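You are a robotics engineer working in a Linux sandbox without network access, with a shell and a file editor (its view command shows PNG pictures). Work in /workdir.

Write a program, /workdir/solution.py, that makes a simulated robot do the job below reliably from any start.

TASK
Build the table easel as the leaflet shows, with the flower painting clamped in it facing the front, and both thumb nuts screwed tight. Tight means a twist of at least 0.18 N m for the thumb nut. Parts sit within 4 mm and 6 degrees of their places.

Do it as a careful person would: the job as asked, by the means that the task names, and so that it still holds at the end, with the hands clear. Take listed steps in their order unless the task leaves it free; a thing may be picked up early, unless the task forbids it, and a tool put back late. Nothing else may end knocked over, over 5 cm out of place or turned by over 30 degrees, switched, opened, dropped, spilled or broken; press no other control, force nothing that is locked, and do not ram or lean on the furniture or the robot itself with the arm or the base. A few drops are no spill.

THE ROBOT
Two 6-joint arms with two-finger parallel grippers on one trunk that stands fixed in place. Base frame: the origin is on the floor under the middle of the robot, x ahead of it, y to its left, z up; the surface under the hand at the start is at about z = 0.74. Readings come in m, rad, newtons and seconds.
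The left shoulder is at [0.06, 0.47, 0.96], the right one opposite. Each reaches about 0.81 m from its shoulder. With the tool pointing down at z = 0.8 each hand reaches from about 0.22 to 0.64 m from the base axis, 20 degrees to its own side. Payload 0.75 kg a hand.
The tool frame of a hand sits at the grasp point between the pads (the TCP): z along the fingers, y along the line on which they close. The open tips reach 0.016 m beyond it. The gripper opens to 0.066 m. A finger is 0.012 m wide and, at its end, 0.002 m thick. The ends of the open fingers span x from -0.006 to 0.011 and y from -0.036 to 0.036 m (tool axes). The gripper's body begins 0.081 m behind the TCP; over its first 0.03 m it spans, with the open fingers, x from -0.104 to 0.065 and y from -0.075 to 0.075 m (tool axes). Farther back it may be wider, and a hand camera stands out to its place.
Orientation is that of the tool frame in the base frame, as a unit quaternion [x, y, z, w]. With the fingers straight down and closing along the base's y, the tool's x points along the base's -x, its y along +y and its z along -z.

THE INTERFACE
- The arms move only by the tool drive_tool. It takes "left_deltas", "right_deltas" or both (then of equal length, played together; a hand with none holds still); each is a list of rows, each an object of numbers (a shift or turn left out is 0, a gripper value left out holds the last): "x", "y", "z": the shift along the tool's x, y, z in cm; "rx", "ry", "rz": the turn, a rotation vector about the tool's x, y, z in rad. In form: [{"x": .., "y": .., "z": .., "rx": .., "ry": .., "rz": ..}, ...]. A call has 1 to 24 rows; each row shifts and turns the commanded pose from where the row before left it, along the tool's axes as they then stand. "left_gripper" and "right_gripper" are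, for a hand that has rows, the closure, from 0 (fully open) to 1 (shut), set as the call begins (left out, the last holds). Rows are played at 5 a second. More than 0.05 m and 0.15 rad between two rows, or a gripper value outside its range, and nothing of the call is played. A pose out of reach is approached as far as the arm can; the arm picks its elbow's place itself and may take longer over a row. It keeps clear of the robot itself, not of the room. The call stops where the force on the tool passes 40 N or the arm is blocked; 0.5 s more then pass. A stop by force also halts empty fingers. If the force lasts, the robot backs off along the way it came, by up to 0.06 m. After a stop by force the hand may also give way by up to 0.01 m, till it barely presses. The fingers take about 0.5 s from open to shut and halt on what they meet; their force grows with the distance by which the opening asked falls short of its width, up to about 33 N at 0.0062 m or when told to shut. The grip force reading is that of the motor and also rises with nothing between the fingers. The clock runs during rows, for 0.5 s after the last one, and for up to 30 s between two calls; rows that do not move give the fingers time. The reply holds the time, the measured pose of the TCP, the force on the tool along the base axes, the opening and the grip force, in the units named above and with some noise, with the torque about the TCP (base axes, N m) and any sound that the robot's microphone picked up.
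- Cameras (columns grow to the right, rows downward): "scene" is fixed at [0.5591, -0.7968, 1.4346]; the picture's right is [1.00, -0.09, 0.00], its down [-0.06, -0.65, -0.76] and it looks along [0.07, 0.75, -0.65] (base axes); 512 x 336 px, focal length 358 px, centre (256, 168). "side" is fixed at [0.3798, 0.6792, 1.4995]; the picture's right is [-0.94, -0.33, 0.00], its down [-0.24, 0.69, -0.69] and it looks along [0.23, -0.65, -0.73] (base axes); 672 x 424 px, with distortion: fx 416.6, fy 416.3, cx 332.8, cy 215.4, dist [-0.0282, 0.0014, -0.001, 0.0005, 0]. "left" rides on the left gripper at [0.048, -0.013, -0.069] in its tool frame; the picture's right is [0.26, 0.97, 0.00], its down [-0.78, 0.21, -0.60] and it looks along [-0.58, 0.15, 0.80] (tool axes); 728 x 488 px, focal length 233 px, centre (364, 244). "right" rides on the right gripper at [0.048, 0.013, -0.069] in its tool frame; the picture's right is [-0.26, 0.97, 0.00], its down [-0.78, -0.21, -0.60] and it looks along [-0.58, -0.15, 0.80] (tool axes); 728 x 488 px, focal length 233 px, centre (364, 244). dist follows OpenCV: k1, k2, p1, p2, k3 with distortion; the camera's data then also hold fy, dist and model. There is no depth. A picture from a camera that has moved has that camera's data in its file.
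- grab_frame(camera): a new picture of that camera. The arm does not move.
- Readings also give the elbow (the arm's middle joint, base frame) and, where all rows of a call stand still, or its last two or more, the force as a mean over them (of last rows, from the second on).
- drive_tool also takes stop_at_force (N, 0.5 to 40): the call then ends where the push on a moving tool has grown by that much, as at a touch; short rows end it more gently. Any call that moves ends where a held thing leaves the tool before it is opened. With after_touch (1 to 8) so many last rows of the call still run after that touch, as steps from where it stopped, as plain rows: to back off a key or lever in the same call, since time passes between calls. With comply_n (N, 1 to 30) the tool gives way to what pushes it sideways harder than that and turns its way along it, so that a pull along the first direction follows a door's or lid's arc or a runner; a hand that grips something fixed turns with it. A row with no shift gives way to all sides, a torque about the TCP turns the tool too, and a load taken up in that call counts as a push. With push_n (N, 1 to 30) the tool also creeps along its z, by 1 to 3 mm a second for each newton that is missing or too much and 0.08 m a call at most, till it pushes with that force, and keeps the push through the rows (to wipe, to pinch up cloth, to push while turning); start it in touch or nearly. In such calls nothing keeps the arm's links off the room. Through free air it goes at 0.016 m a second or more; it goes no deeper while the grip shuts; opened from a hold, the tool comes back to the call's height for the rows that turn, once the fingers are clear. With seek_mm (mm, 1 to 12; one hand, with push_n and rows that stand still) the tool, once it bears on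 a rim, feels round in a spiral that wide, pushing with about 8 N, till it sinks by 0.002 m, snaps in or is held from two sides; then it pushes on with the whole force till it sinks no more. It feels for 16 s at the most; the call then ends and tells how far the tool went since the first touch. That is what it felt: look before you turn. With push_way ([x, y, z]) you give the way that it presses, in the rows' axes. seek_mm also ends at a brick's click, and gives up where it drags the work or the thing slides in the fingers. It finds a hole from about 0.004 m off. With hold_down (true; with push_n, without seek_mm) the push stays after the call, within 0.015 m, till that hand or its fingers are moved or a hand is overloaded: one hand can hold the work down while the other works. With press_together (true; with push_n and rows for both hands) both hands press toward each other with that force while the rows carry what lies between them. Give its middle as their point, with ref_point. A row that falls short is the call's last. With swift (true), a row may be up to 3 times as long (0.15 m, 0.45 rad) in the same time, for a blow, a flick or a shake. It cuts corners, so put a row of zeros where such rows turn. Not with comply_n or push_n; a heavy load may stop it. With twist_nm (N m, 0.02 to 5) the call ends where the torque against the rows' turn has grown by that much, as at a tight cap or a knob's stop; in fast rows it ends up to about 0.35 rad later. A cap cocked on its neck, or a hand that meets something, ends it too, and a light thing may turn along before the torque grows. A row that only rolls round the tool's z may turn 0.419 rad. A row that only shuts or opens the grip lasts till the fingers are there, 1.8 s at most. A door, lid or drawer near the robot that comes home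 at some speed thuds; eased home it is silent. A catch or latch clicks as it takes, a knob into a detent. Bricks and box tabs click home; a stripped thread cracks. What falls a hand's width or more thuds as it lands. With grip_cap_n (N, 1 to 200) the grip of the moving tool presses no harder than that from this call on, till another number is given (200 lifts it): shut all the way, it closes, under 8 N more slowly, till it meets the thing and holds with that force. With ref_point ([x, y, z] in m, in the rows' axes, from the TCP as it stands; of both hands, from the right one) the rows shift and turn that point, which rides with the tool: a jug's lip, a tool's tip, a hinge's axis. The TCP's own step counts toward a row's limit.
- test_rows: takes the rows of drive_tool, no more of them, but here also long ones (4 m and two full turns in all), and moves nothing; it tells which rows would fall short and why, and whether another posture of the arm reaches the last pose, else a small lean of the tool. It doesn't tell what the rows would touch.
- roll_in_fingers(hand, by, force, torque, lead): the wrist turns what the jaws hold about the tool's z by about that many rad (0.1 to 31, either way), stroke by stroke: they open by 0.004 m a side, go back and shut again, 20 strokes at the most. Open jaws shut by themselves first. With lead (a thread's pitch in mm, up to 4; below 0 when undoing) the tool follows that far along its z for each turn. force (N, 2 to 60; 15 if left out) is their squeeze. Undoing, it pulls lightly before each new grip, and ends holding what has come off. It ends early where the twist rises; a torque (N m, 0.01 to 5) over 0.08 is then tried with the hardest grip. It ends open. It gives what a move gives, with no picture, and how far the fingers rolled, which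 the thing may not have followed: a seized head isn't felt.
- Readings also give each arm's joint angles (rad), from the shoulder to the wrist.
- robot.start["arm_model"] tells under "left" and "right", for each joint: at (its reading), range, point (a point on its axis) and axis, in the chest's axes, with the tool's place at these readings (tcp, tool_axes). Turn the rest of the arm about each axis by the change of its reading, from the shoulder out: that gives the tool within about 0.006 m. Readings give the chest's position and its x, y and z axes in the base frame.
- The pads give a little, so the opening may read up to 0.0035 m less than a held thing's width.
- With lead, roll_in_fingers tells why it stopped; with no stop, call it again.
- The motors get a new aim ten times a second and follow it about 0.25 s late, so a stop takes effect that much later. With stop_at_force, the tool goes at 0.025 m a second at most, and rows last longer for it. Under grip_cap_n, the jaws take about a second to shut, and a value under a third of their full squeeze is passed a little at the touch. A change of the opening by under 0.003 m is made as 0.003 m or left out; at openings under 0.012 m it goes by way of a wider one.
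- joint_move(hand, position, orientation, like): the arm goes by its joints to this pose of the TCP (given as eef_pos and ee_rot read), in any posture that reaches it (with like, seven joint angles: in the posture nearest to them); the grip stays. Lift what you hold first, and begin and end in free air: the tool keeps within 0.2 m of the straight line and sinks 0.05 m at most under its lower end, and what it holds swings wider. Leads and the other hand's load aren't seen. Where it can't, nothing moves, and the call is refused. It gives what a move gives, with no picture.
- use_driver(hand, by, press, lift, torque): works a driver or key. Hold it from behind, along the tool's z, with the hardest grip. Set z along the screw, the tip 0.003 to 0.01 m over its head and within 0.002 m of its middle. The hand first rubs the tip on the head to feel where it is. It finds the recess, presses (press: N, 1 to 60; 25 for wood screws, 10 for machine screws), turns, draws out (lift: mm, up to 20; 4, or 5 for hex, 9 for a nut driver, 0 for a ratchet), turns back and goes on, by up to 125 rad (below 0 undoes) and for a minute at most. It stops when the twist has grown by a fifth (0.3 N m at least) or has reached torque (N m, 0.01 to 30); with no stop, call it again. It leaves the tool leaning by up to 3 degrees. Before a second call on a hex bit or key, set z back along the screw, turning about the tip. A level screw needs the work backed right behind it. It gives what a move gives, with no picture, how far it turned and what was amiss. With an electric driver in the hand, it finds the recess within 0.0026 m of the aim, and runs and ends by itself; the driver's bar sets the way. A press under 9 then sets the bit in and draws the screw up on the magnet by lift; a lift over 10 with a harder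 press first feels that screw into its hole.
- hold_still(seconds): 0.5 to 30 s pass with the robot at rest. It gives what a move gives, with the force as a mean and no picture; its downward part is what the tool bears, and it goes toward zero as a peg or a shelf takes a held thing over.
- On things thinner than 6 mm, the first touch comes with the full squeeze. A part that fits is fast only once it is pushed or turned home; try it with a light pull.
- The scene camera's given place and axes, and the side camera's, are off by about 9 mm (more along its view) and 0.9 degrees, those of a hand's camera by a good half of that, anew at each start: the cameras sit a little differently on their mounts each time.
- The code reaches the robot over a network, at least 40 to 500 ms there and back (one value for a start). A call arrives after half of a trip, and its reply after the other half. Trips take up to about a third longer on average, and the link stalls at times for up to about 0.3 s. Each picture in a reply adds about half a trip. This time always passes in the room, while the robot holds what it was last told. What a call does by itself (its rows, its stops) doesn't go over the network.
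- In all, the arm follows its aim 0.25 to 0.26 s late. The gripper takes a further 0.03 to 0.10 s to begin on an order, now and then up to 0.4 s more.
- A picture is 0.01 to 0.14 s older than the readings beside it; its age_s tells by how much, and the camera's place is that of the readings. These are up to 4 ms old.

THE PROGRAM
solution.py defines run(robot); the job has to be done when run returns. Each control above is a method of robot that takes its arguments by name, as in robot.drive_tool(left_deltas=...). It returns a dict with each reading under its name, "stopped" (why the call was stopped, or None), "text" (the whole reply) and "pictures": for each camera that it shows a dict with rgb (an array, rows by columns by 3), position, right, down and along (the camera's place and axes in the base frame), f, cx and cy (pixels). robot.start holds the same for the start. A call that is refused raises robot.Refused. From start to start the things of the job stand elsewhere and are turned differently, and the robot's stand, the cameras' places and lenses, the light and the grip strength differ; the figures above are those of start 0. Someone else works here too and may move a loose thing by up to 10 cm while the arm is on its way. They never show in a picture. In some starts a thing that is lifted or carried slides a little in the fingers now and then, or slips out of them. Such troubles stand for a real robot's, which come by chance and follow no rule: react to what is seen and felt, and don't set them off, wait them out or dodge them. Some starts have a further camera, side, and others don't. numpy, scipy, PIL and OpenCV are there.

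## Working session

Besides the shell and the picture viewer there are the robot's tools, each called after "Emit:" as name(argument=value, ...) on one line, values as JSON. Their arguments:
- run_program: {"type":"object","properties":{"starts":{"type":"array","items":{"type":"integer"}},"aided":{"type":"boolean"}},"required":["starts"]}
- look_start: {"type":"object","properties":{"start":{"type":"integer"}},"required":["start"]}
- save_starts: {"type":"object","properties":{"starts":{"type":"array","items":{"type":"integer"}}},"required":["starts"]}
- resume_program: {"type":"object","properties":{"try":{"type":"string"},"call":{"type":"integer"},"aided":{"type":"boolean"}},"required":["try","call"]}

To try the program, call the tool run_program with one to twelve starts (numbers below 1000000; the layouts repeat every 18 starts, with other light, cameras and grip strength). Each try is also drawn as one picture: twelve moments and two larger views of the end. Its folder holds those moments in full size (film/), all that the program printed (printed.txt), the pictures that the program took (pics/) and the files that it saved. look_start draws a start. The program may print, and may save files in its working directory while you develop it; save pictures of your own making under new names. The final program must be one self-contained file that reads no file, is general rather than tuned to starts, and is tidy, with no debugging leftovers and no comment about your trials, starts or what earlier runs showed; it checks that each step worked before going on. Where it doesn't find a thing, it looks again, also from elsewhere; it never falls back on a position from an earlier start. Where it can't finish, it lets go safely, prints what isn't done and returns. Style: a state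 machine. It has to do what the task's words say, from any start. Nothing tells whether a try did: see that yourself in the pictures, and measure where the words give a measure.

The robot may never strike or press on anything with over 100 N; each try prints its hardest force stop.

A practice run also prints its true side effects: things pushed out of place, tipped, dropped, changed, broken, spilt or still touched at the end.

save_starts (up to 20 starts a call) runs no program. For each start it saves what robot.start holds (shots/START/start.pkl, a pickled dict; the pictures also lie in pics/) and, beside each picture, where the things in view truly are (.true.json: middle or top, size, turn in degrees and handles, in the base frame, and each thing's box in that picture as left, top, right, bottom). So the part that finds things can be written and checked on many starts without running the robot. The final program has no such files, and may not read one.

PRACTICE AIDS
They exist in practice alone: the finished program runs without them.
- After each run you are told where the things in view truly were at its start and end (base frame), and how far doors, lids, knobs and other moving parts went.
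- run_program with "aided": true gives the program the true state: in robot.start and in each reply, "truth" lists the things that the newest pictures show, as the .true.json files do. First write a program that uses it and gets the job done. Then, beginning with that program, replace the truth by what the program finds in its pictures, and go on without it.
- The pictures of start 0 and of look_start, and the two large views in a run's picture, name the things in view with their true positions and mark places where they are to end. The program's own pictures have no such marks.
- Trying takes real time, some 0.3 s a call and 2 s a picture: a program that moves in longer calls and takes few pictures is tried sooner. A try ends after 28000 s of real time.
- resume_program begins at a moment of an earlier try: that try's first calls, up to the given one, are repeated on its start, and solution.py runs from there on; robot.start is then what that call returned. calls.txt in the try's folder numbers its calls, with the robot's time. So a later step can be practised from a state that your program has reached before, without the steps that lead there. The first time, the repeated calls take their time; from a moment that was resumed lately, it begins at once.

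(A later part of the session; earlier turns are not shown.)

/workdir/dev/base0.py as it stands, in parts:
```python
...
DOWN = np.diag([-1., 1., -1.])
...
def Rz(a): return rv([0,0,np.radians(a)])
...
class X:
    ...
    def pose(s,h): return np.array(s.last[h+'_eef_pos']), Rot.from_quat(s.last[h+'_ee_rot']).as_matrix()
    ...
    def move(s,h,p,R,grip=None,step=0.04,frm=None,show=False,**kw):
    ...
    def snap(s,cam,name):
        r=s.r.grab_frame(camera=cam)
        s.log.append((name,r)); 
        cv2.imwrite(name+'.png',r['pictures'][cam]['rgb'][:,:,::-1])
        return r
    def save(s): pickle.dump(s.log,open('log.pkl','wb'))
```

Emit:
run_program(starts=[7], aided=true)

```text
start 7: the program ran to its end; ended at 58 s after 60 calls; force stops 0; side effects: easel pin1 on the floor; picture: runs/005_start7/film.png
truly, at the start (base frame, m): easel upright middle [0.437, -0.217, 0.763], turned -179.0 degrees; stop pin middle [0.34, -0.133, 0.767], turned 177.0 degrees; easel upright middle [0.501, -0.216, 0.763], turned -179.0 degrees; stop pin middle [0.556, -0.184, 0.757], turned 32.0 degrees; easel ledge middle [0.349, 0.332, 0.761], turned -91.0 degrees; flower painting middle [0.545, 0.328, 0.808], turned -91.0 degrees; canvas clamp middle [0.43, 0.331, 0.757], turned -91.0 degrees; head rail middle [0.496, 0.329, 0.755], turned -91.0 degrees; thumb nut middle [0.382, -0.23, 0.756], turned 49.0 degrees; thumb nut middle [0.381, -0.357, 0.756], turned -18.0 degrees; upright board middle [0.429, -0.217, 0.754], turned -89.0 degrees; easel base middle [0.494, 0.045, 0.765], turned -90.0 degrees; rail board middle [0.44, 0.33, 0.754], turned -91.0 degrees; violet bottle cap middle [0.631, -0.084, 0.746], turned -21.0 degrees; white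 bottle cap middle [0.659, -0.019, 0.746], turned 77.0 degrees
truly, at the end (base frame, m): easel upright middle [0.45, -0.231, 0.763], turned -176.0 degrees; stop pin middle [0.207, -0.112, 0.007], turned -158.0 degrees; easel upright middle [0.514, -0.227, 0.763], turned -176.0 degrees; stop pin middle [0.556, -0.184, 0.757], turned 32.0 degrees; easel ledge middle [0.349, 0.332, 0.761], turned -91.0 degrees; flower painting middle [0.545, 0.328, 0.808], turned -91.0 degrees; canvas clamp middle [0.43, 0.331, 0.757], turned -91.0 degrees; head rail middle [0.496, 0.329, 0.755], turned -91.0 degrees; thumb nut middle [0.395, -0.246, 0.756], turned 51.0 degrees; thumb nut middle [0.401, -0.373, 0.756], turned -15.0 degrees; rail board middle [0.44, 0.33, 0.754], turned -91.0 degrees; upright board middle [0.443, -0.232, 0.754], turned -86.0 degrees; cork ring middle [0.644, 0.275, 0.744], turned 90.0 degrees; easel base middle [0.494, 0.045, 0.765], turned -90.0 degrees; cork ring middle [0.659, 0.355, 0.744], turned 90.0 degrees; violet print cap middle [0.659, 0.185, 0.746], turned -90.0 degrees
6 None []
right t 22.5 to [ 0.47 -0.37  0.8 ] err [ 2.9 -0.1  9.8] [ 0.3332 -0.9785  0.0332] F [-1.2, -0.2, 1.6] op 0.066 None []
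right t 25.4 to [ 0.47 -0.05  0.88] err [-2.3 -3.1 -4.7] [-0.1873  0.5536  0.4139] F [-4.7, -5.7, -0.6] op 0.066 None []
right t 26.9 to [0.5  0.   0.85] err [ -1.   -0.2 -12.9] [-1.2599  0.6978 -0.3282] F [3.2, 2.2, -1.4] op 0.066 None []
right t 29.2 to [0.45 0.03 0.88] err [ 1.5 -0.5 -0.3] [ 0.287  -0.7043  0.3192] F [2.7, 5.5, -1.1] op 0.066 None []
right t 32.3 to [ 0.35 -0.35  1.05] err [-1.4 -1.3  4.9] [ 1.375  -0.2292 -0.4583] F [2.5, 1.5, 0.4] op 0.066 None []
left t 34.2 to [0.45 0.33 0.96] err [-3.2  1.8 -0.2] [ 0.1146  0.3438 -0.3438] F [-3.0, 1.3, 0.2] op 0.066 None []
left t 35.9 to [0.36 0.33 0.85] err [ 6.5 -2.4 -1.2] [ 0.1146 -0.3438  0.2292] F [2.3, -1.7, -0.9] op 0.066 None []
left t 37.1 to [0.36 0.39 0.82] err [-0.7 -1.2  1.5] [ 0.     -0.3438  0.1146] F [1.8, -0.8, 0.0] op 0.066 None []
left t 38.6 to [0.44 0.39 0.83] err [-4.2 -0.7  0.3] [-0.1146  0.2292  0.1146] F [-1.7, 0.0, 0.2] op 0.066 None []
left t 40.1 to [0.44 0.27 0.83] err [1.2 2.4 0.9] [-0.1146 -0.2292 -0.4584] F [-3.1, 1.3, -0.3] op 0.066 None []
left t 42.2 to [0.3  0.33 0.82] err [ 4.8 -0.6 -0.9] [0.3426 0.2297 0.7346] F [1.5, -1.9, -1.5] op 0.066 None []
left t 44.0 to [0.35 0.47 0.9 ] err [ -34.1 -106.5  -59. ] [-6.0712 -6.0683 66.6395] F [1.5, -1.5, -1.4] op 0.066 None []
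left t 45.0 to [0.38 0.47 0.79] err [ -64.8 -105.4   50.2] [16.4206  8.5393 65.7827] F [1.5, -0.9, -2.1] op 0.066 None []
left t 46.1 to [0.46 0.47 0.79] err [-144.9 -105.3   50.2] [16.4206  8.5393 65.7827] F [1.6, -0.8, -1.4] op 0.066 None []
left t 47.2 to [0.53 0.47 0.85] err [-214.9 -105.3   -9.8] [-1.3056 -3.0016 66.0063] F [1.3, -1.1, -1.5] op 0.066 None []
left t 48.4 to [0.53 0.33 0.97] err [-215.6   36.7 -130.9] [-31.5908 -23.0622  63.3557] F [0.3, 0.6, -2.1] op 0.066 None []
left t 49.9 to [0.5  0.1  0.95] err [-170.9  249.1 -101.6] [-18.4083 -30.0835  18.3401] F [-0.4, 1.4, 0.6] op 0.066 None []
left t 51.0 to [0.49 0.1  0.83] err [-159.   244.8   17.6] [-14.2593 -31.6211   4.0708] F [-1.3, 0.9, 0.6] op 0.066 None []
left t 52.6 to [0.49 0.16 0.82] err [-151.6  174.2   26.6] [ 1.517  -1.7871 61.6812] F [-1.9, 1.3, 0.8] op 0.066 None []
left t 54.7 to [0.42 0.12 0.83] err [-1.3  2.3 -2.8] [ 0.6612 -0.0151 -0.3576] F [-1.6, 2.1, 0.2] op 0.066 None []
left t 57.6 to [0.4  0.3  1.05] err [-2.5 -2.7 -5.8] [0.1146 0.4584 0.    ] F [-1.1, 0.0, -1.8] op 0.066 None []
```

```bash
cd /workdir && cut -c1-150 runs/005_start7/printed.txt | head -10; cat > dev/sheet.py <<'EOF'
import cv2,numpy as np,sys
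def sheet(files,out,cols=2,crop=None,scale=1,flip=False):
    ims=[]
    for f in files:
        a=cv2.imread(f) if isinstance(f,str) else f
        if crop: a=a[crop[1]:crop[3],crop[0]:crop[2]]
        if flip: a=np.ascontiguousarray(a[::-1,::-1])
        if scale!=1: a=cv2.resize(a,None,fx=scale,fy=scale,interpolation=cv2.INTER_CUBIC if scale>1 else cv2.INTER_AREA)
        a=a.copy()
        if isinstance(f,str): cv2.putText(a,f.split('/')[-1][:-4],(4,14),0,0.5,(0,255,255),1)
        ims.append(a)
    h=max(a.shape[0] for a in ims);w=max(a.shape[1] for a in ims)
    ims=[cv2.copyMakeBorder(a,0,h-a.shape[0],0,w-a.shape[1],0) for a in ims]
    while len(ims)%cols: ims.append(np.zeros_like(ims[0]))
    cv2.imwrite(out,np.vstack([np.hstack(ims[i:i+cols]) for i in range(0,len(ims),cols)]))
EOF
python3 -c "
import sys;sys.path.insert(0,'dev')
from sheet import *
sheet([f'runs/005_start7/a{i}.png' for i in (1,2,3,4,5,6,7,8)],'v/a.png',crop=(0,0,728,330))
sheet([f'runs/005_start7/a{i}.png' for i in (9,10,11,12,14,15,16,17,18,19)],'v/b.png',crop=(0,0,728,300))
"
```

```text
left t 2.2 to [0.35 0.45 1.05] err [ 1.1 -0.5 -1.6] [-0.4584  0.3438  0.1146] F [2.6, -0.1, 1.0] op 0.066 None []
right t 4.1 to [ 0.45 -0.22  0.92] err [-2.9 -0.9  1. ] [-0.1146  0.573  -0.3438] F [-3.6, -2.6, -0.1] op 0.066 None []
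right t 6.0 to [ 0.33  -0.135  0.83 ] err [6.7 2.9 2.8] [ 0.5729 -0.9167  0.4584] F [0.0, 0.8, 2.3] op 0.066 None []
right t 8.1 to [ 0.31  -0.135  0.8  ] err [0.  0.2 1.7] [ 0.4405  0.3764 -0.2054] F [0.7, 1.3, 2.2] op 0.066 None []
right t 10.4 to [ 0.37 -0.25  0.81] err [-6.3 -0.9 -0.2] [-0.9167 -0.1146  0.2292] F [-2.3, -1.5, 0.0] op 0.066 None []
right t 12.7 to [ 0.35 -0.23  0.78] err [9.5 1.1 4.5] [ 1.0121 -0.4337 -0.9457] F [0.7, 1.2, 4.8] op 0.066 None []
right t 15.0 to [ 0.47 -0.32  0.83] err [-7.6  0.9 -5.7] [-0.6875  0.4584  0.5729] F [-2.4, -1.7, 0.4] op 0.066 None []
right t 16.9 to [ 0.47 -0.12  0.84] err [-0.1 -4.3 -2.9] [-0.3438  0.5729  0.9167] F [-3.5, -2.7, 0.6] op 0.066 None []
right t 20.2 to [ 0.47 -0.22  0.86] err [-0.7  5.1 -7.9] [-0.162   0.4859 -0.8908] F [5.1, 3.2, -0.7] op 0.066 None []
right t 22.5 to [ 0.47 -0.37  0.8 ] err [ 2.9 -0.1  9.8] [ 0.3332 -0.9785  0.0332] F [-1.2, -0.2, 1.6] op 0.066 None []
```

View /workdir/v/a.png

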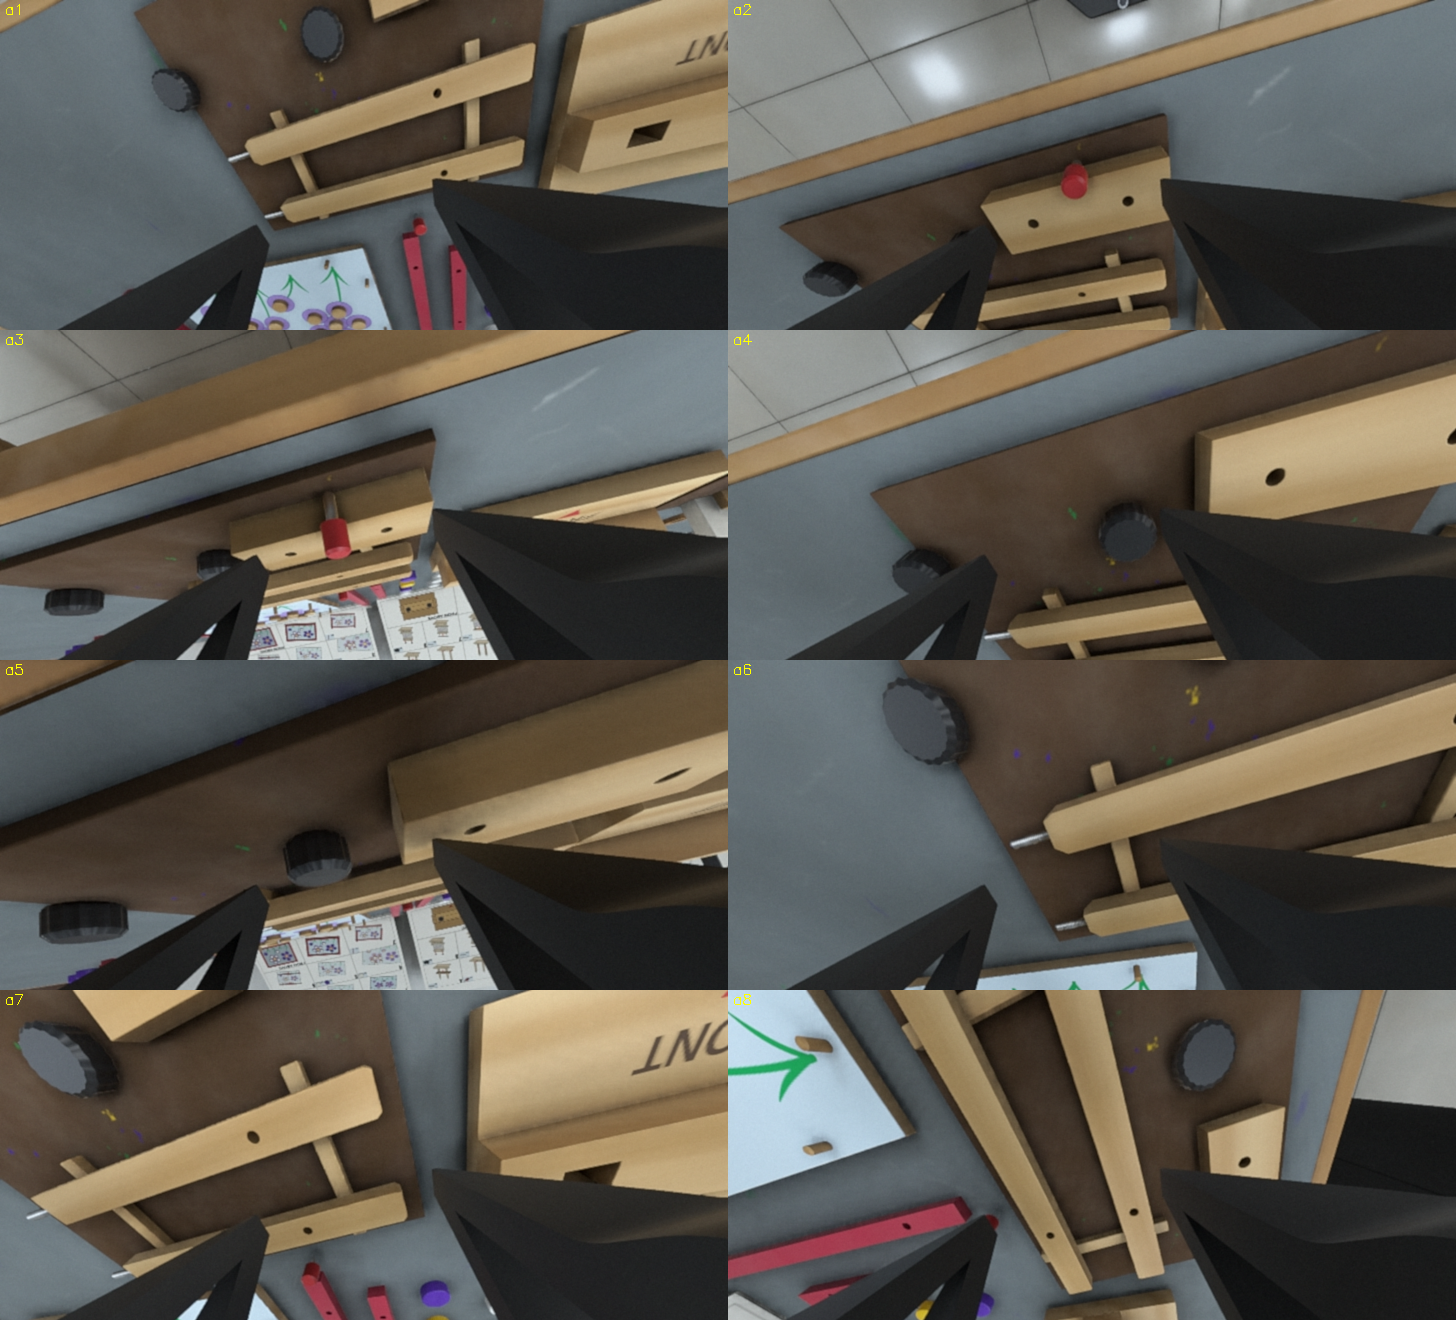

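View /workdir/v/b.png

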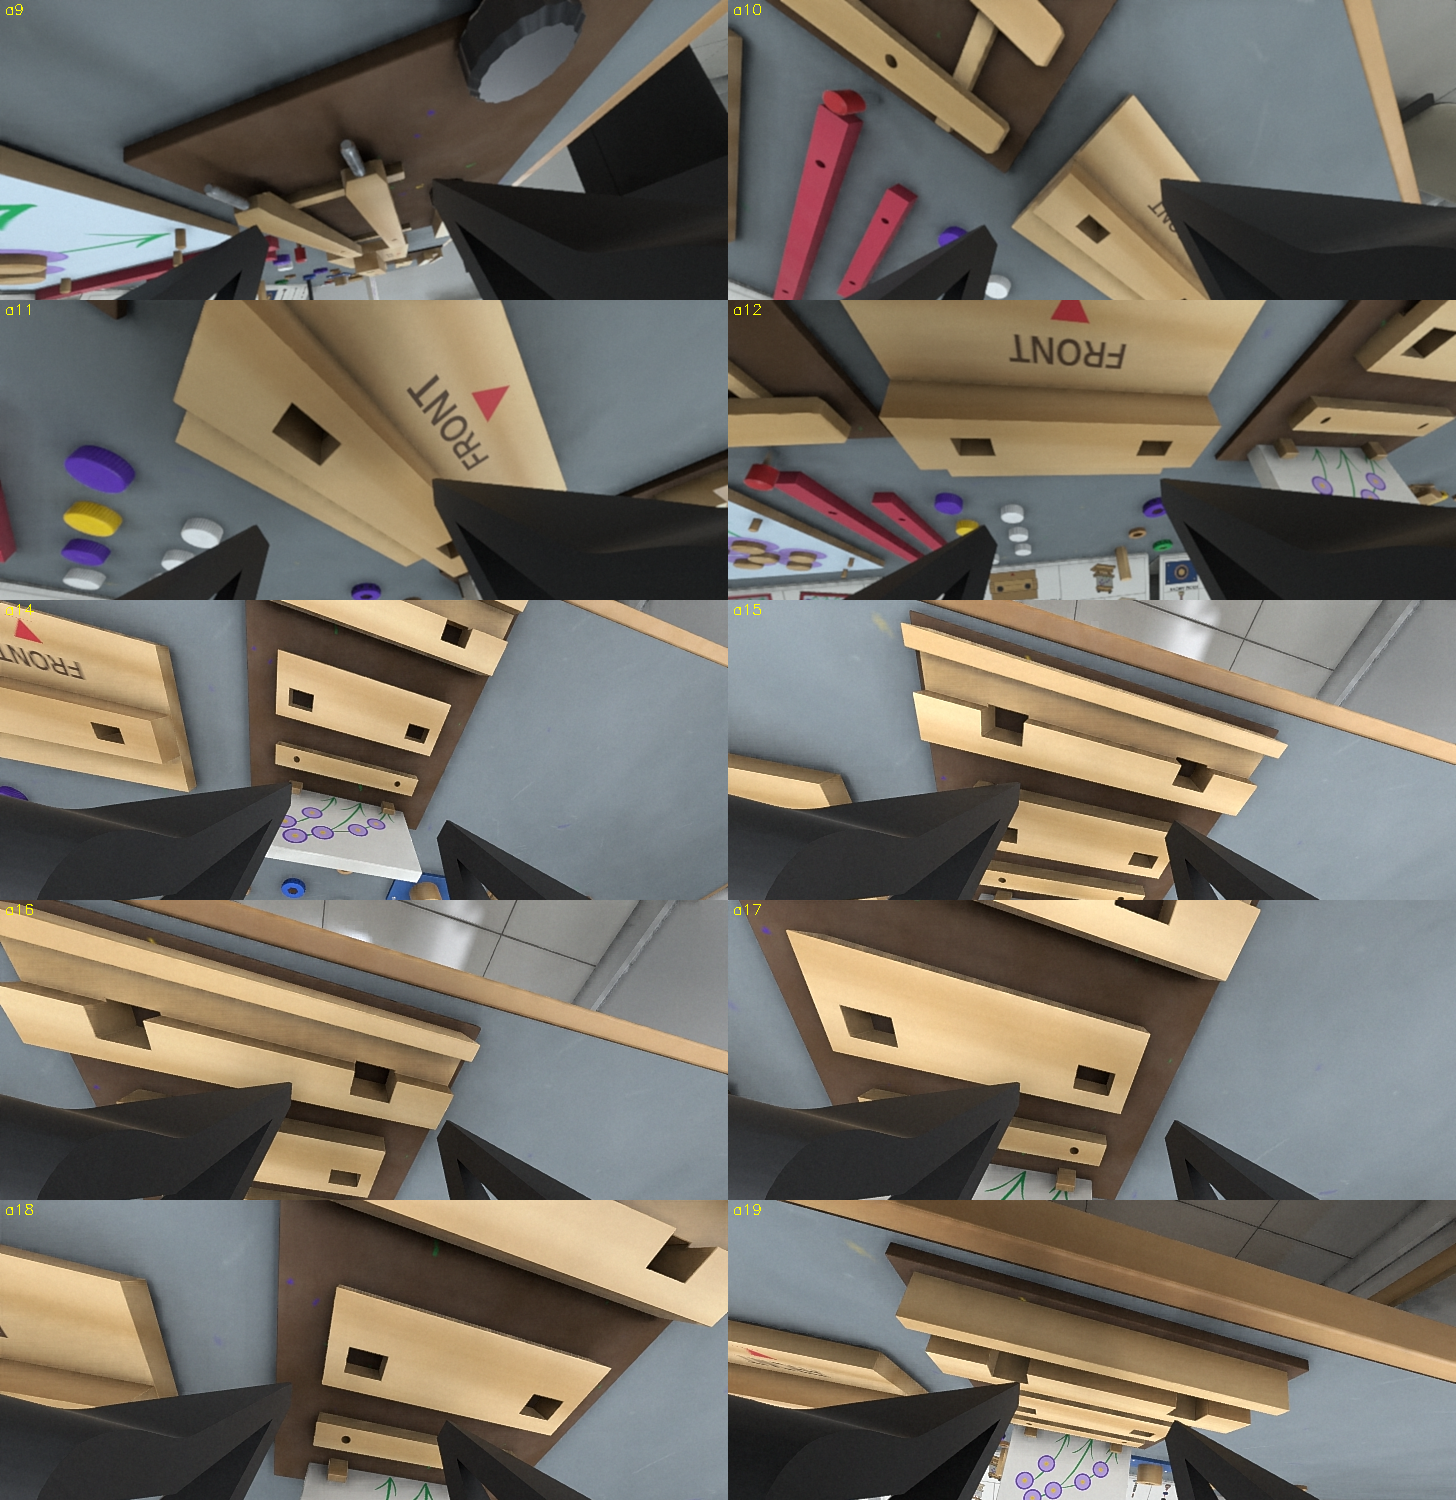

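```bash
cd /workdir
cat > dev/e1.py <<'EOF'
def run(robot):
    x=X(robot)
    def go(h,p,R,**k):
        return x.move(h,p,R,frm=x.pose(h),**k)
    go('right',[0.35,-0.35,1.05],DOWN)
    go('left',[0.505,0.125,0.9],DOWN@Rz(0))
    r=go('left',[0.505,0.125,0.9],Rz(-90)@DOWN,show=True)
    x.snap('left','a0')
    go('left',[0.505,0.125,0.83],Rz(-90)@DOWN)
    go('left',[0.505,0.125,0.83],Rz(-90)@DOWN)
    x.snap('left','a1')
    go('left',[0.505,0.125,0.785],Rz(-90)@DOWN,stop_at_force=10)
    x.snap('left','a2')
    r=robot.drive_tool(left_deltas=[{}]*4,left_gripper=1.0);x.last=r;print(r['text'][:200])
    x.snap('left','a3')
    for i in range(4):
        r=robot.drive_tool(left_deltas=[{'y':-0.5}]*2);x.last=r;print(r['left_eef_pos'],r['left_wrist_force'],r['stopped'])
    print(x.snap('left','a4')['truth'])
    for i in range(4):
        r=robot.drive_tool(left_deltas=[{'z':-0.5}]*2);x.last=r;print(r['left_eef_pos'],r['left_wrist_force'],r['stopped'])
    x.snap('left','a5')
    print([t for t in x.snap('scene','a6')['truth'] if 'base' in t['name']])
    for i in range(4):
        r=robot.drive_tool(left_deltas=[{'z':0.5}]*2);x.last=r;print(r['left_eef_pos'],r['left_wrist_force'],r['stopped'])
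    r=robot.drive_tool(left_deltas=[{}]*4,left_gripper=0.0);x.last=r
    go('left',[0.505,0.125,0.9],Rz(-90)@DOWN)
    for d in (0.1,0.1,0.1,0.1,0.1,-0.1,-0.1,-0.1,-0.1,-0.1,-0.1,-0.1,-0.1):
        r=robot.drive_tool(left_deltas=[{'x':d}]);x.last=r;print(d,r['left_eef_pos'],r['left_joint angles'],r['left_wrist_force'],r['stopped'])
    r=go('left',[0.7,0.0,0.9],Rz(-90)@DOWN,show=True)
    print(list(r))
    print(robot.test_rows(left_deltas=[{'x':-20}]))
    x.save()
EOF
cat dev/base0.py dev/e1.py > solution.py
```

```text
(no output)
```

Emit:
run_program(starts=[7], aided=true)

```text
start 7: the program ran to its end; ended at 43 s after 43 calls; force stops 0; side effects: none; picture: runs/006_start7/film.png
truly, at the start (base frame, m): easel upright middle [0.437, -0.217, 0.763], turned -179.0 degrees; stop pin middle [0.34, -0.133, 0.767], turned 177.0 degrees; easel upright middle [0.501, -0.216, 0.763], turned -179.0 degrees; stop pin middle [0.556, -0.184, 0.757], turned 32.0 degrees; easel ledge middle [0.349, 0.332, 0.761], turned -91.0 degrees; flower painting middle [0.545, 0.328, 0.808], turned -91.0 degrees; canvas clamp middle [0.43, 0.331, 0.757], turned -91.0 degrees; head rail middle [0.496, 0.329, 0.755], turned -91.0 degrees; thumb nut middle [0.382, -0.23, 0.756], turned 49.0 degrees; thumb nut middle [0.381, -0.357, 0.756], turned -18.0 degrees; upright board middle [0.429, -0.217, 0.754], turned -89.0 degrees; easel base middle [0.494, 0.045, 0.765], turned -90.0 degrees; rail board middle [0.44, 0.33, 0.754], turned -91.0 degrees; violet bottle cap middle [0.631, -0.084, 0.746], turned -21.0 degrees; white bottle cap middle [0.659, -0.019, 0.746], turned 77.0 degrees
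truly, at the end (base frame, m): easel upright middle [0.437, -0.217, 0.763], turned -179.0 degrees; stop pin middle [0.34, -0.133, 0.767], turned 177.0 degrees; easel upright middle [0.501, -0.216, 0.763], turned -179.0 degrees; stop pin middle [0.556, -0.184, 0.757], turned 32.0 degrees; easel ledge middle [0.349, 0.332, 0.761], turned -91.0 degrees; flower painting middle [0.545, 0.328, 0.808], turned -91.0 degrees; canvas clamp middle [0.43, 0.331, 0.757], turned -91.0 degrees; head rail middle [0.496, 0.329, 0.755], turned -91.0 degrees; thumb nut middle [0.382, -0.23, 0.756], turned 49.0 degrees; thumb nut middle [0.381, -0.357, 0.756], turned -18.0 degrees; easel base middle [0.461, 0.05, 0.765], turned -91.0 degrees; violet print cap middle [0.659, 0.185, 0.746], turned -90.0 degrees; white bottle cap middle [0.659, -0.019, 0.746], turned 77.0 degrees; cork ring middle [0.644, 0.275, 0.744], turned 90.0 degrees; violet bottle cap middle [0.631, -0.084, 0.746], turned -21.0 degrees; white bottle cap middle [0.723, -0.02, 0.746], turned -132.0 degrees
se from here)', 'left hand would fall short': 'row 1 (row 1: the arm is stretched; short by 0.199 m and 0.0 rad; no clear posture reaches the last pose from here)', 'truth': [{'name': 'easel upright', 'centre': [0.437, -0.217, 0.763], 'size': [0.022, 0.014, 0.255], 'yaw': -179.0, 'tilt': 90, 'foot_top_z': [0.756, 0.77]}, {'name': 'stop pin', 'centre': [0.34, -0.133, 0.767], 'size': [0.013, 0.013, 0.034], 'yaw': 177.0, 'tilt': 0, 'foot_top_z': [0.75, 0.784]}, {'name': 'easel upright', 'centre': [0.501, -0.216, 0.763], 'size': [0.022, 0.014, 0.255], 'yaw': -179.0, 'tilt': 90, 'foot_top_z': [0.756, 0.77]}, {'name': 'stop pin', 'centre': [0.556, -0.184, 0.757], 'size': [0.013, 0.013, 0.034], 'yaw': 32.0, 'tilt': 0, 'foot_top_z':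 [0.74, 0.774]}, {'name': 'easel ledge', 'centre': [0.349, 0.332, 0.761], 'size': [0.21, 0.051, 0.026], 'yaw': -91.0, 'tilt': 0, 'foot_top_z': [0.748, 0.774]}, {'name': 'flower painting', 'centre': [0.545, 0.328, 0.808], 'size': [0.17, 0.015, 0.12], 'yaw': -91.0, 'tilt': 0, 'foot_top_z': [0.748, 0.868]}, {'name': 'canvas clamp', 'centre': [0.43, 0.331, 0.757], 'size': [0.166, 0.051, 0.018], 'yaw': -91.0, 'tilt': 0, 'foot_top_z': [0.748, 0.766]}, {'name': 'head rail', 'centre': [0.496, 0.329, 0.755], 'size': [0.166, 0.022, 0.014], 'yaw': -91.0, 'tilt': 0, 'foot_top_z': [0.748, 0.762]}, {'name': 'thumb nut', 'centre': [0.382, -0.23, 0.756], 'size': [0.029, 0.029, 0.017], 'yaw': 49.0, 'tilt': 0, 'foot_top_z': [0.748, 0.765]}, {'name': 'thumb nut', 'centre': [0.381, -0.357, 0.756], 'size': [0.029, 0.029, 0.017], 'yaw': -18.0, 'tilt': 0, 'foot_top_z': [0.748, 0.765]}, {'name': 'easel base', 'centre': [0.461, 0.05, 0.765], 'size': [0.2, 0.14, 0.051], 'yaw': -91.0, 'tilt': 0, 'foot_top_z': [0.74, 0.791]}, {'name': 'violet print cap', 'centre': [0.659, 0.185, 0.746], 'size': [0.041, 0.042, 0.012], 'yaw': -90.0, 'tilt': 0, 'foot_top_z': [0.74, 0.752]}, {'name': 'white bottle cap', 'centre': [0.659, -0.019, 0.746], 'size': [0.028, 0.028, 0.013], 'yaw': 77.0, 'tilt': 0, 'foot_top_z': [0.74, 0.753]}, {'name': 'cork ring', 'centre': [0.644, 0.275, 0.744], 'size': [0.031, 0.031, 0.008], 'yaw': 90.0, 'tilt': 0, 'foot_top_z': [0.74, 0.748]}, {'name': 'violet bottle cap', 'centre': [0.631, -0.084, 0.746], 'size': [0.028, 0.028, 0.013], 'yaw': -21.0, 'tilt': 0, 'foot_top_z': [0.74, 0.753]}, {'name': 'white bottle cap', 'centre': [0.723, -0.02, 0.746], 'size': [0.028, 0.028, 0.013], 'yaw': -132.0, 'tilt': 0, 'foot_top_z': [0.74, 0.753]}], 'pictures': {}}
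```

```bash
cd /workdir; grep -v "^left_\|^right_\|^chest" runs/006_start7/printed.txt | cut -c1-400
```

```text
right t 1.8 to [ 0.35 -0.35  1.05] err [ 2.5  3.2 -1.3] [ 0.3438  0.2292 -0.1146] F [2.4, 2.4, 1.4] op 0.066 None []
left t 3.9 to [0.505 0.125 0.9  ] err [-1.6  0.   0.4] [0.     0.4584 0.    ] F [-4.6, 4.8, 0.2] op 0.066 None []
left t 7.2 to [0.505 0.125 0.9  ] err [ 3.2 -2.2  0.3] [-0.2431 -0.4052  0.6483] F [2.3, -2.1, -0.3] op 0.066 None []
time_s: 7.2
left joints allow a turn about the tool's z of: [2.094, -3.84]
left t 8.4 to [0.505 0.125 0.83 ] err [ 1.  -0.5  4.4] [-0.1621 -0.3242 -0.1621] F [0.9, -0.6, 0.4] op 0.066 None []
left t 9.3 to [0.505 0.125 0.83 ] err [ 0.3  0.1 -0.6] [-0.2431 -0.4052 -0.1621] F [0.6, 0.0, 1.2] op 0.066 None []
left t 11.9 to [0.505 0.125 0.785] err [-1.  -0.4  1. ] [-0.2429  0.081  -0.081 ] F [1.2, 0.3, -0.2] op 0.066 None []
time_s: 13.8
[0.4999, 0.1268, 0.7846] [9.0, -5.7, 4.4] None
[0.494, 0.13, 0.784] [9.9, -4.8, 3.8] None
[0.487, 0.133, 0.784] [9.7, -4.2, 3.3] None
[0.478, 0.1349, 0.7838] [9.6, -4.3, 4.2] None
[{'name': 'easel upright', 'centre': [0.437, -0.217, 0.763], 'size': [0.022, 0.014, 0.255], 'yaw': -179.0, 'tilt': 90, 'foot_top_z': [0.756, 0.77]}, {'name': 'stop pin', 'centre': [0.34, -0.133, 0.767], 'size': [0.013, 0.013, 0.034], 'yaw': 177.0, 'tilt': 0, 'foot_top_z': [0.75, 0.784]}, {'name': 'easel upright', 'centre': [0.501, -0.216, 0.763], 'size': [0.022, 0.014, 0.255], 'yaw': -179.0, 'tilt
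[0.473, 0.1359, 0.784] [6.6, -2.9, -1.6] None
[0.4674, 0.1361, 0.7863] [5.6, -2.0, -5.3] None
[0.4638, 0.1359, 0.7933] [3.6, -2.4, -5.3] None
[0.4618, 0.1355, 0.8017] [2.2, -2.2, -5.5] None
[{'name': 'easel base', 'centre': [0.457, 0.056, 0.775], 'size': [0.2, 0.14, 0.051], 'yaw': -90.0, 'tilt': 6, 'foot_top_z': [0.739, 0.81]}]
[0.4637, 0.1339, 0.8021] [0.9, 1.3, -1.9] None
[0.4656, 0.1319, 0.8004] [0.8, 0.3, -0.4] None
[0.4668, 0.1307, 0.7941] [0.6, 1.5, 1.1] None
[0.4673, 0.1302, 0.7852] [0.9, 2.2, -0.1] None
left t 31.1 to [0.505 0.125 0.9  ] err [-6.2 -4.1 -3.4] [-0.      0.4859 -0.4049] F [-4.6, 2.3, -0.2] op 0.0658 None []
0.1 [0.4992, 0.1208, 0.8975] [0.67, 0.84, 0.0, 0.794, 0.005, 1.515, -0.911] [-6.2, 4.1, 0.0] None
0.1 [0.4995, 0.1209, 0.895] [0.668, 0.84, 0.0, 0.801, 0.005, 1.506, -0.913] [1.8, -2.9, 0.5] None
0.1 [0.4986, 0.122, 0.8925] [0.668, 0.84, 0.0, 0.812, 0.005, 1.503, -0.913] [3.4, -3.6, 0.5] None
0.1 [0.4988, 0.1236, 0.8903] [0.667, 0.84, 0.0, 0.819, 0.005, 1.499, -0.916] [1.7, -1.4, -0.8] None
0.1 [0.4991, 0.1241, 0.8904] [0.665, 0.84, 0.0, 0.819, 0.005, 1.499, -0.916] [2.1, -2.2, 0.0] None
-0.1 [0.4992, 0.1242, 0.8904] [0.665, 0.84, 0.0, 0.819, 0.005, 1.499, -0.916] [3.0, -3.1, -0.1] None
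-0.1 [0.499, 0.1244, 0.8904] [0.665, 0.84, 0.0, 0.819, 0.005, 1.499, -0.916] [-0.6, 1.0, -0.8] None
-0.1 [0.4987, 0.1246, 0.8906] [0.665, 0.84, 0.0, 0.819, 0.005, 1.503, -0.916] [-3.4, 2.4, -0.4] None
-0.1 [0.4988, 0.1246, 0.8907] [0.665, 0.84, 0.0, 0.819, 0.005, 1.503, -0.916] [-3.7, 2.5, -0.8] None
-0.1 [0.4997, 0.1239, 0.8932] [0.665, 0.84, 0.0, 0.81, 0.005, 1.504, -0.916] [-4.1, 3.2, -0.7] None
-0.1 [0.5002, 0.1232, 0.8953] [0.665, 0.84, 0.0, 0.803, 0.005, 1.51, -0.916] [-4.9, 4.7, 0.1] None
-0.1 [0.5014, 0.1225, 0.8966] [0.665, 0.843, 0.0, 0.789, 0.005, 1.517, -0.916] [-3.7, 4.4, -0.4] None
-0.1 [0.5016, 0.1223, 0.8965] [0.665, 0.846, 0.0, 0.784, 0.005, 1.518, -0.916] [-5.1, 4.4, -0.7] None
left t 43.2 to [0.7 0.  0.9] err [-177.4  105.8   -3.7] [-0.081   0.5673 -0.6483] F [-1.9, 1.4, 1.1] op 0.0658 None []
time_s: 43.2
left hand out of reach, approached as far as the arm can: row 1 (row 1: the arm is stretched; short by 0.014 m and 0.0 rad)
left joints allow a turn about the tool's z of: [2.094, -3.84]
['stopped', 'text', 'time_s', 'left_eef_pos', 'left_ee_rot', 'left_wrist_force', 'left_wrist_torque', 'left_opening', 'left_grip_force', 'left_joint angles', 'left_elbow', 'left hand out of reach, approached as far as the arm can', 'right_eef_pos', 'right_ee_rot', 'right_wrist_force', 'right_wrist_torque', 'right_opening', 'right_grip_force', 'right_joint angles', 'right_elbow', "left joints allow
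{'stopped': None, 'text': 'left hand would fall short: row 1 (row 1: the arm is stretched; short by 0.199 m and 0.0 rad; no clear posture reaches the last pose from here)', 'left hand would fall short': 'row 1 (row 1: the arm is stretched; short by 0.199 m and 0.0 rad; no clear posture reaches the last pose from here)', 'truth': [{'name': 'easel upright', 'centre': [0.437, -0.217, 0.763], 'size': 
```

```bash
cd /workdir
mkdir -p src && cat > src/a_geom.py <<'EOF'
import cv2
import numpy as np
from scipy.spatial import ConvexHull
from scipy.spatial.transform import Rotation

MM = 1e-3
DEG = np.pi / 180
X, Y, Z = np.eye(3)


# ---------------------------------------------------------------- geometry

def unit(v):
    v = np.asarray(v, float)
    return v / np.maximum(np.linalg.norm(v, axis=-1, keepdims=True), 1e-12)


def norm(v):
    return float(np.linalg.norm(v))


def rot(w):
    return cv2.Rodrigues(np.asarray(w, float))[0]


def rotvec(R):
    return Rotation.from_matrix(R).as_rotvec()


def pose(p=(0, 0, 0), R=np.eye(3)):
    T = np.eye(4)
    T[:3, :3], T[:3, 3] = R, p
    return T


def turn(axis, angle):
    return pose(R=rot(np.asarray(axis, float) * angle))


def inv(T):
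    return pose(-T[:3, :3].T @ T[:3, 3], T[:3, :3].T)


def apply(T, points):
    return np.asarray(points, float) @ T[:3, :3].T + T[:3, 3]


def shifted(T, d):
    """T moved by d, given in the outer frame."""
    return pose(T[:3, 3] + d, T[:3, :3])


def nudged(T, d):
    """T moved by d[:3] and turned about its own origin by d[3:], in the outer frame."""
    return pose(T[:3, 3] + d[:3], rot(d[3:]) @ T[:3, :3])


def gap(A, B):
    """The nudge that takes B to A."""
    return np.r_[A[:3, 3] - B[:3, 3], rotvec(A[:3, :3] @ B[:3, :3].T)]


def heading(v):
    return float(np.arctan2(v[1], v[0]))


def wrap(a):
    return (a + np.pi) % (2 * np.pi) - np.pi
EOF
cat > src/b_shapes.py <<'EOF'


# ---------------------------------------------------------------- solids

WOOD, BOARD, TABLE, BLACK, RED, STEEL, HOLE, WHITE, KNOB, UNKNOWN = range(10)
COLOURS = np.array([[215, 180, 125], [85, 68, 56], [120, 132, 140], [35, 35, 37], [185, 50, 58], [135, 135, 135],
                    [45, 33, 22], [215, 215, 212], [62, 65, 70], [140, 140, 140]], float)


class Solid:
    """A convex piece of one material, from its corners in mm."""

    def __init__(self, corners, material, lines=True):
        v = np.asarray(corners, float) * MM
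        eq = ConvexHull(v).equations
        planes = eq[np.unique(np.round(eq, 5), axis=0, return_index=True)[1]]
        on = np.abs(v @ planes[:, :3].T + planes[:, 3]) < 1e-6
        self.corners, self.planes, self.material, self.edges = v, planes, material, []
        for a in range(len(v) if lines else 0):
            for b in range(a):
                both = np.flatnonzero(on[a] & on[b])
                if len(both) == 2:
                    self.edges.append((v[a], v[b], planes[both[0], :3], planes[both[1], :3]))


def box(x, y, z, material=WOOD):
    return Solid([(a, b, c) for a in x for b in y for c in z], material)


def stack(levels, material=WOOD):
    """A bar along z from rows of (z, half x, half y)."""
    return Solid([(a * hx, b * hy, z) for z, hx, hy in levels for a in (-1, 1) for b in (-1, 1)], material)


def rod(levels, material, at=(0, 0), axis=2, sides=20):
    """A round piece from rows of (place along the axis, radius)."""
    a = np.arange(sides) * 2 * np.pi / sides
    rings = [np.c_[at[0] + r * np.cos(a), at[1] + r * np.sin(a), np.full(sides, h)] for h, r in levels]
    return Solid(np.roll(np.vstack(rings), axis + 1, axis=1), material)


class Shape:
    """A union of solids, with points along its edges."""

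    def __init__(self, solids, step=1.0 * MM):
        self.solids = solids
        self.planes = np.vstack([s.planes for s in solids])
        sizes = [len(s.planes) for s in solids]
        self.first = np.cumsum([0] + sizes[:-1])
        self.owner = np.repeat(np.arange(len(solids)), sizes)
        self.material = np.array([s.material for s in solids])
        self.corners = np.vstack([s.corners for s in solids])
        self.low, self.high = self.corners.min(0), self.corners.max(0)
        self.edges = np.array([e for s in solids for e in s.edges]).reshape(-1, 4, 3)
        counts = np.ceil(np.linalg.norm(self.edges[:, 1] - self.edges[:, 0], axis=1) / step).astype(int)
        self.edge = np.repeat(np.arange(len(counts)), counts)
        self.share = np.concatenate([(np.arange(n) + 0.5) / n for n in counts] + [[]])
        e = self.edges[self.edge]
        self.points = e[:, 0] + self.share[:, None] * (e[:, 1] - e[:, 0])
        self.steps = (e[:, 1] - e[:, 0]) / counts[self.edge, None]
        self.normals = e[:, 2:]
        self.smooth = np.sum(e[:, 2] * e[:, 3], axis=1) > 0.9

    def cast(self, origin, rays):
        """For each ray: how far it goes, and the normal and material that it meets."""
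        far, normal, material = np.full(len(rays), np.inf), np.zeros((len(rays), 3)), np.zeros(len(rays), int)
        safe = np.where(np.abs(rays) < 1e-9, 1e-9, rays)
        a, b = (self.low - origin) / safe, (self.high - origin) / safe
        near = np.flatnonzero(np.maximum(np.minimum(a, b).max(1), 0) <= np.maximum(a, b).min(1))
        if len(near):
            slope = rays[near] @ self.planes[:, :3].T
            slope[np.abs(slope) < 1e-9] = 1e-9
            t = -(self.planes[:, :3] @ origin + self.planes[:, 3]) / slope
            entering = np.where(slope < 0, t, -np.inf)
            enter = np.maximum.reduceat(entering, self.first, axis=1)
            leave = np.minimum.reduceat(np.where(slope > 0, t, np.inf), self.first, axis=1)
            enter[(enter > leave) | (enter < 0)] = np.inf
            solid = enter.argmin(1)
            face = np.where(self.owner == solid[:, None], entering, -np.inf).argmax(1)
            far[near], normal[near], material[near] = enter.min(1), self.planes[face, :3], self.material[solid]
        return far, normal, material

    def distance(self, points):
        """A lower bound of each point's distance, below 0 inside."""
        d = points @ self.planes[:, :3].T + self.planes[:, 3]
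        return np.maximum.reduceat(d, self.first, axis=1).min(1)
EOF
cat > src/d_vision.py <<'EOF'


# ---------------------------------------------------------------- pictures

TABLE_Z = 0.74
MIX = np.array([[1 / 3, 1 / 3, 1 / 3], [0.9, 0, -0.9], [0.6, -1.2, 0.6]])


class View:
    """A picture with its camera's pose T (x right, y down, z along)."""

    def __init__(self, picture):
        self.rgb = picture['rgb']
        axes = np.column_stack([picture['right'], picture['down'], picture['along']])
        self.T = pose(picture['position'], Rotation.from_matrix(axes).as_matrix())
        self.f, self.centre = picture['f'], np.array([picture['cx'] - 0.5, picture['cy'] - 0.5])
        self.size = np.array(self.rgb.shape[1::-1])
        image = self.rgb.astype(np.float32)
        self.image = (image * (170 / max(np.percentile(image[::4, ::4].mean(2), 90), 20)) @ MIX.T).astype(np.float32)

    def project(self, points, T=None):
        c = apply(inv(self.T if T is None else T), points)
        return c[..., :2] / np.maximum(c[..., 2:], 1e-4) * self.f + self.centre, c[..., 2]

    def rays(self, pixels):
        return unit(np.c_[(pixels - self.centre) / self.f, np.ones(len(pixels))]) @ self.T[:3, :3].T

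    def on_plane(self, pixels, z):
        rays = self.rays(np.atleast_2d(pixels))
        return self.T[:3, 3] + rays * ((z - self.T[2, 3]) / np.minimum(rays[:, 2], -1e-3))[:, None]

    def inside(self, pixels, margin=3):
        return np.all((pixels > margin) & (pixels < self.size - 1 - margin), axis=-1)


def sample(image, pixels):
    p = pixels.astype(np.float32)
    return cv2.remap(image, p[..., 0], p[..., 1], cv2.INTER_LINEAR, borderMode=cv2.BORDER_REPLICATE)


def cast(bodies, origin, rays):
    """Cast rays at a list of (shape, pose) and the table: distance, expected colour, material, body number."""
    down = rays[:, 2] < -1e-3
    far = np.where(down, (TABLE_Z - 4 * MM - origin[2]) / np.where(down, rays[:, 2], -1), np.inf)
    material, up = np.where(far < 0.6, TABLE, UNKNOWN), np.ones(len(rays))
    which = np.full(len(rays), -1)
    for number, (shape, T) in enumerate(bodies):
        t, n, m = shape.cast(apply(inv(T), origin), rays @ T[:3, :3])
        hit = t < far
        far[hit], material[hit], up[hit], which[hit] = t[hit], m[hit], n[hit] @ T[2, :3], number
    shade = np.interp(up, [-1, 0, 1], [0.35, 0.62, 1.0])
    return far, (COLOURS[material] * shade[:, None]) @ MIX.T, material, which


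class Outline:
    """Points on the edges of one body that should show in a view, with the change of colour across them."""

    def __init__(self, view, shape, T, bodies, spacing=4.0, most=400, clear=1.6):
        eye = view.T[:3, 3]
        world = apply(T, shape.points)
        pixel, depth = view.project(world)
        along = view.project(apply(T, shape.points + shape.steps))[0] - pixel
        length = np.linalg.norm(along, axis=1)
        facing = np.einsum('nij,nj->ni', shape.normals, apply(inv(T), eye) - shape.points) > 0
        keep = (depth > 0.02) & view.inside(pixel) & np.where(shape.smooth, facing.sum(1) == 1, facing.any(1))
        run = np.cumsum(length * keep)
        spacing = max(spacing, run[-1] / (3 * most))
        i = np.flatnonzero(keep & (np.diff(np.floor(run / spacing), prepend=0) > 0))
        i = i[cast(bodies, eye, view.rays(pixel[i]))[0] > np.linalg.norm(world[i] - eye, axis=1) - 0.7 * MM]
        normal = unit(along[i]) @ np.array([[0, 1], [-1, 0]])
        beside = pixel[i] + np.array([-clear, -0.15, 0.15, clear])[:, None, None] * normal
        _, colour, material, _ = cast(bodies, eye, view.rays(beside.reshape(-1, 2)))
        colour, material = colour.reshape(4, -1, 3), material.reshape(4, -1)
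        change = colour[2] - colour[1]
        stray = np.linalg.norm(colour[0] - colour[1], axis=1) + np.linalg.norm(colour[3] - colour[2], axis=1)
        size = np.linalg.norm(change, axis=1)
        good = (size > 22) & (stray < 0.7 * size)
        vague = np.isin(material[1:3], (TABLE, UNKNOWN, STEEL)).any(0) & np.isin(material[1:3], (WOOD, RED)).any(0)
        change[vague, 0] *= 0.3
        good = np.flatnonzero(good)
        good = good[np.unique(np.linspace(0, len(good) - 1, min(most, len(good))).astype(int))]
        self.view, self.index, self.points = view, i[good], shape.points[i[good]]
        self.pixel, self.normal, self.change = pixel[i[good]], normal[good], change[good]
        self.spacing = spacing

    def __len__(self):
        return len(self.index)

    def match(self, T, reach):
        """Look up to reach pixels across each edge for it; sets target and found."""
        pixel = self.view.project(apply(T, self.points))[0]
        offsets = np.arange(-np.ceil(reach) - 2, np.ceil(reach) + 2.1, 0.5)
        along = self.normal @ np.array([[0, 1], [-1, 0]])
        line = pixel[:, None] + offsets[:, None] * self.normal[:, None]
        profile = sum(sample(self.view.image, line + k * along[:, None]) for k in (-1, 0, 1)) / 3
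        slope = (profile[:, 4:] - profile[:, :-4] + profile[:, 3:-1] - profile[:, 1:-3]) / 1.5
        offsets = offsets[2:-2]
        size = np.linalg.norm(self.change, axis=1)
        response = np.einsum('nkc,nc->nk', slope, self.change / size[:, None])
        peak = (response[:, 1:-1] >= response[:, :-2]) & (response[:, 1:-1] > response[:, 2:])
        fair = response[:, 1:-1] > 0.45 * np.linalg.norm(slope[:, 1:-1], axis=2)
        worth = np.minimum(response[:, 1:-1], 0.7 * size[:, None]) * np.exp(-0.7 * (offsets[1:-1] / reach) ** 2)
        worth = worth * (peak & fair)
        k, rows = worth.argmax(1) + 1, np.arange(len(pixel))
        a, b, c = (response[rows, k + d] for d in (-1, 0, 1))
        offset = offsets[k] + 0.25 * np.clip((a - c) / np.minimum(a - 2 * b + c, -1e-6), -1, 1)
        self.target = pixel + offset[:, None] * self.normal
        self.found = (worth.max(1) > 0) & (b > np.maximum(6, 0.1 * size))
        self.strength = np.clip(b / 25, 0.3, 1) * self.found

    def misfit(self, T, camera=None):
        """Distances from the targets in pixels, the points, and the distances' slopes by the points' places."""
        camera = self.view.T if camera is None else camera
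        world = apply(T, self.points)
        c = apply(inv(camera), world)
        z = np.maximum(c[:, 2:], 1e-3)
        r = np.sum((c[:, :2] / z * self.view.f + self.view.centre - self.target) * self.normal, axis=1)
        g = np.c_[self.normal, -np.sum(self.normal * c[:, :2], axis=1) / z[:, 0]] * self.view.f / z
        return r, world, g @ camera[:3, :3].T
EOF
cat > dev/tools.py <<'EOF'
import sys,pickle,json,time
sys.path.insert(0,'/workdir/dev')
from sheet import sheet
import numpy as np
np.set_printoptions(precision=4,suppress=True,linewidth=170)
def load(*names):
    import inspect
    g=inspect.stack()[1].frame.f_globals
    for n in names: exec(compile(open(f'/workdir/src/{n}.py').read(),n,'exec'),g)
EOF
cat > dev/draw.py <<'EOF'
def draw(view,bodies,scale=2,only=None,outlines=None,crop=None):
    im=cv2.resize(view.rgb[:,:,::-1],None,fx=scale,fy=scale,interpolation=cv2.INTER_CUBIC)
    def pt(p): return tuple(np.round(((p+0.5)*scale-0.5)*16).astype(int))
    for sh,T in (bodies if only is None else only):
        if not len(sh.points): continue
        w=apply(T,sh.points);px,d=view.project(w);eye=view.T[:3,3]
        facing=np.einsum('nij,nj->ni',sh.normals,apply(inv(T),eye)-sh.points)>0
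        k=np.flatnonzero((d>0.02)&view.inside(px,0)&np.where(sh.smooth,facing.sum(1)==1,facing.any(1)))
        k=k[cast(bodies,eye,view.rays(px[k]))[0]>np.linalg.norm(w[k]-eye,axis=1)-0.7e-3]
        for p in px[k]:
            a=np.round((p+0.5)*scale-0.5).astype(int); im[min(a[1],im.shape[0]-1),min(a[0],im.shape[1]-1)]=(0,255,0)
    for o in outlines or []:
        for p,f in zip(o.target,o.found): cv2.circle(im,pt(p),16,(255,0,255) if f else (0,0,255),-1,8,4)
    if crop: im=im[crop[1]*scale:crop[3]*scale,crop[0]*scale:crop[2]*scale]
    return im
EOF
python3 - <<'EOF'
import sys;sys.path.insert(0,'/workdir/dev')
from tools import *
import cv2
sheet([f'/workdir/runs/005_start7/a{i}.png' for i in (12,14,28,29)],'/workdir/v/a.png',crop=(0,0,728,330))
EOF
```

```text
(no output)
```

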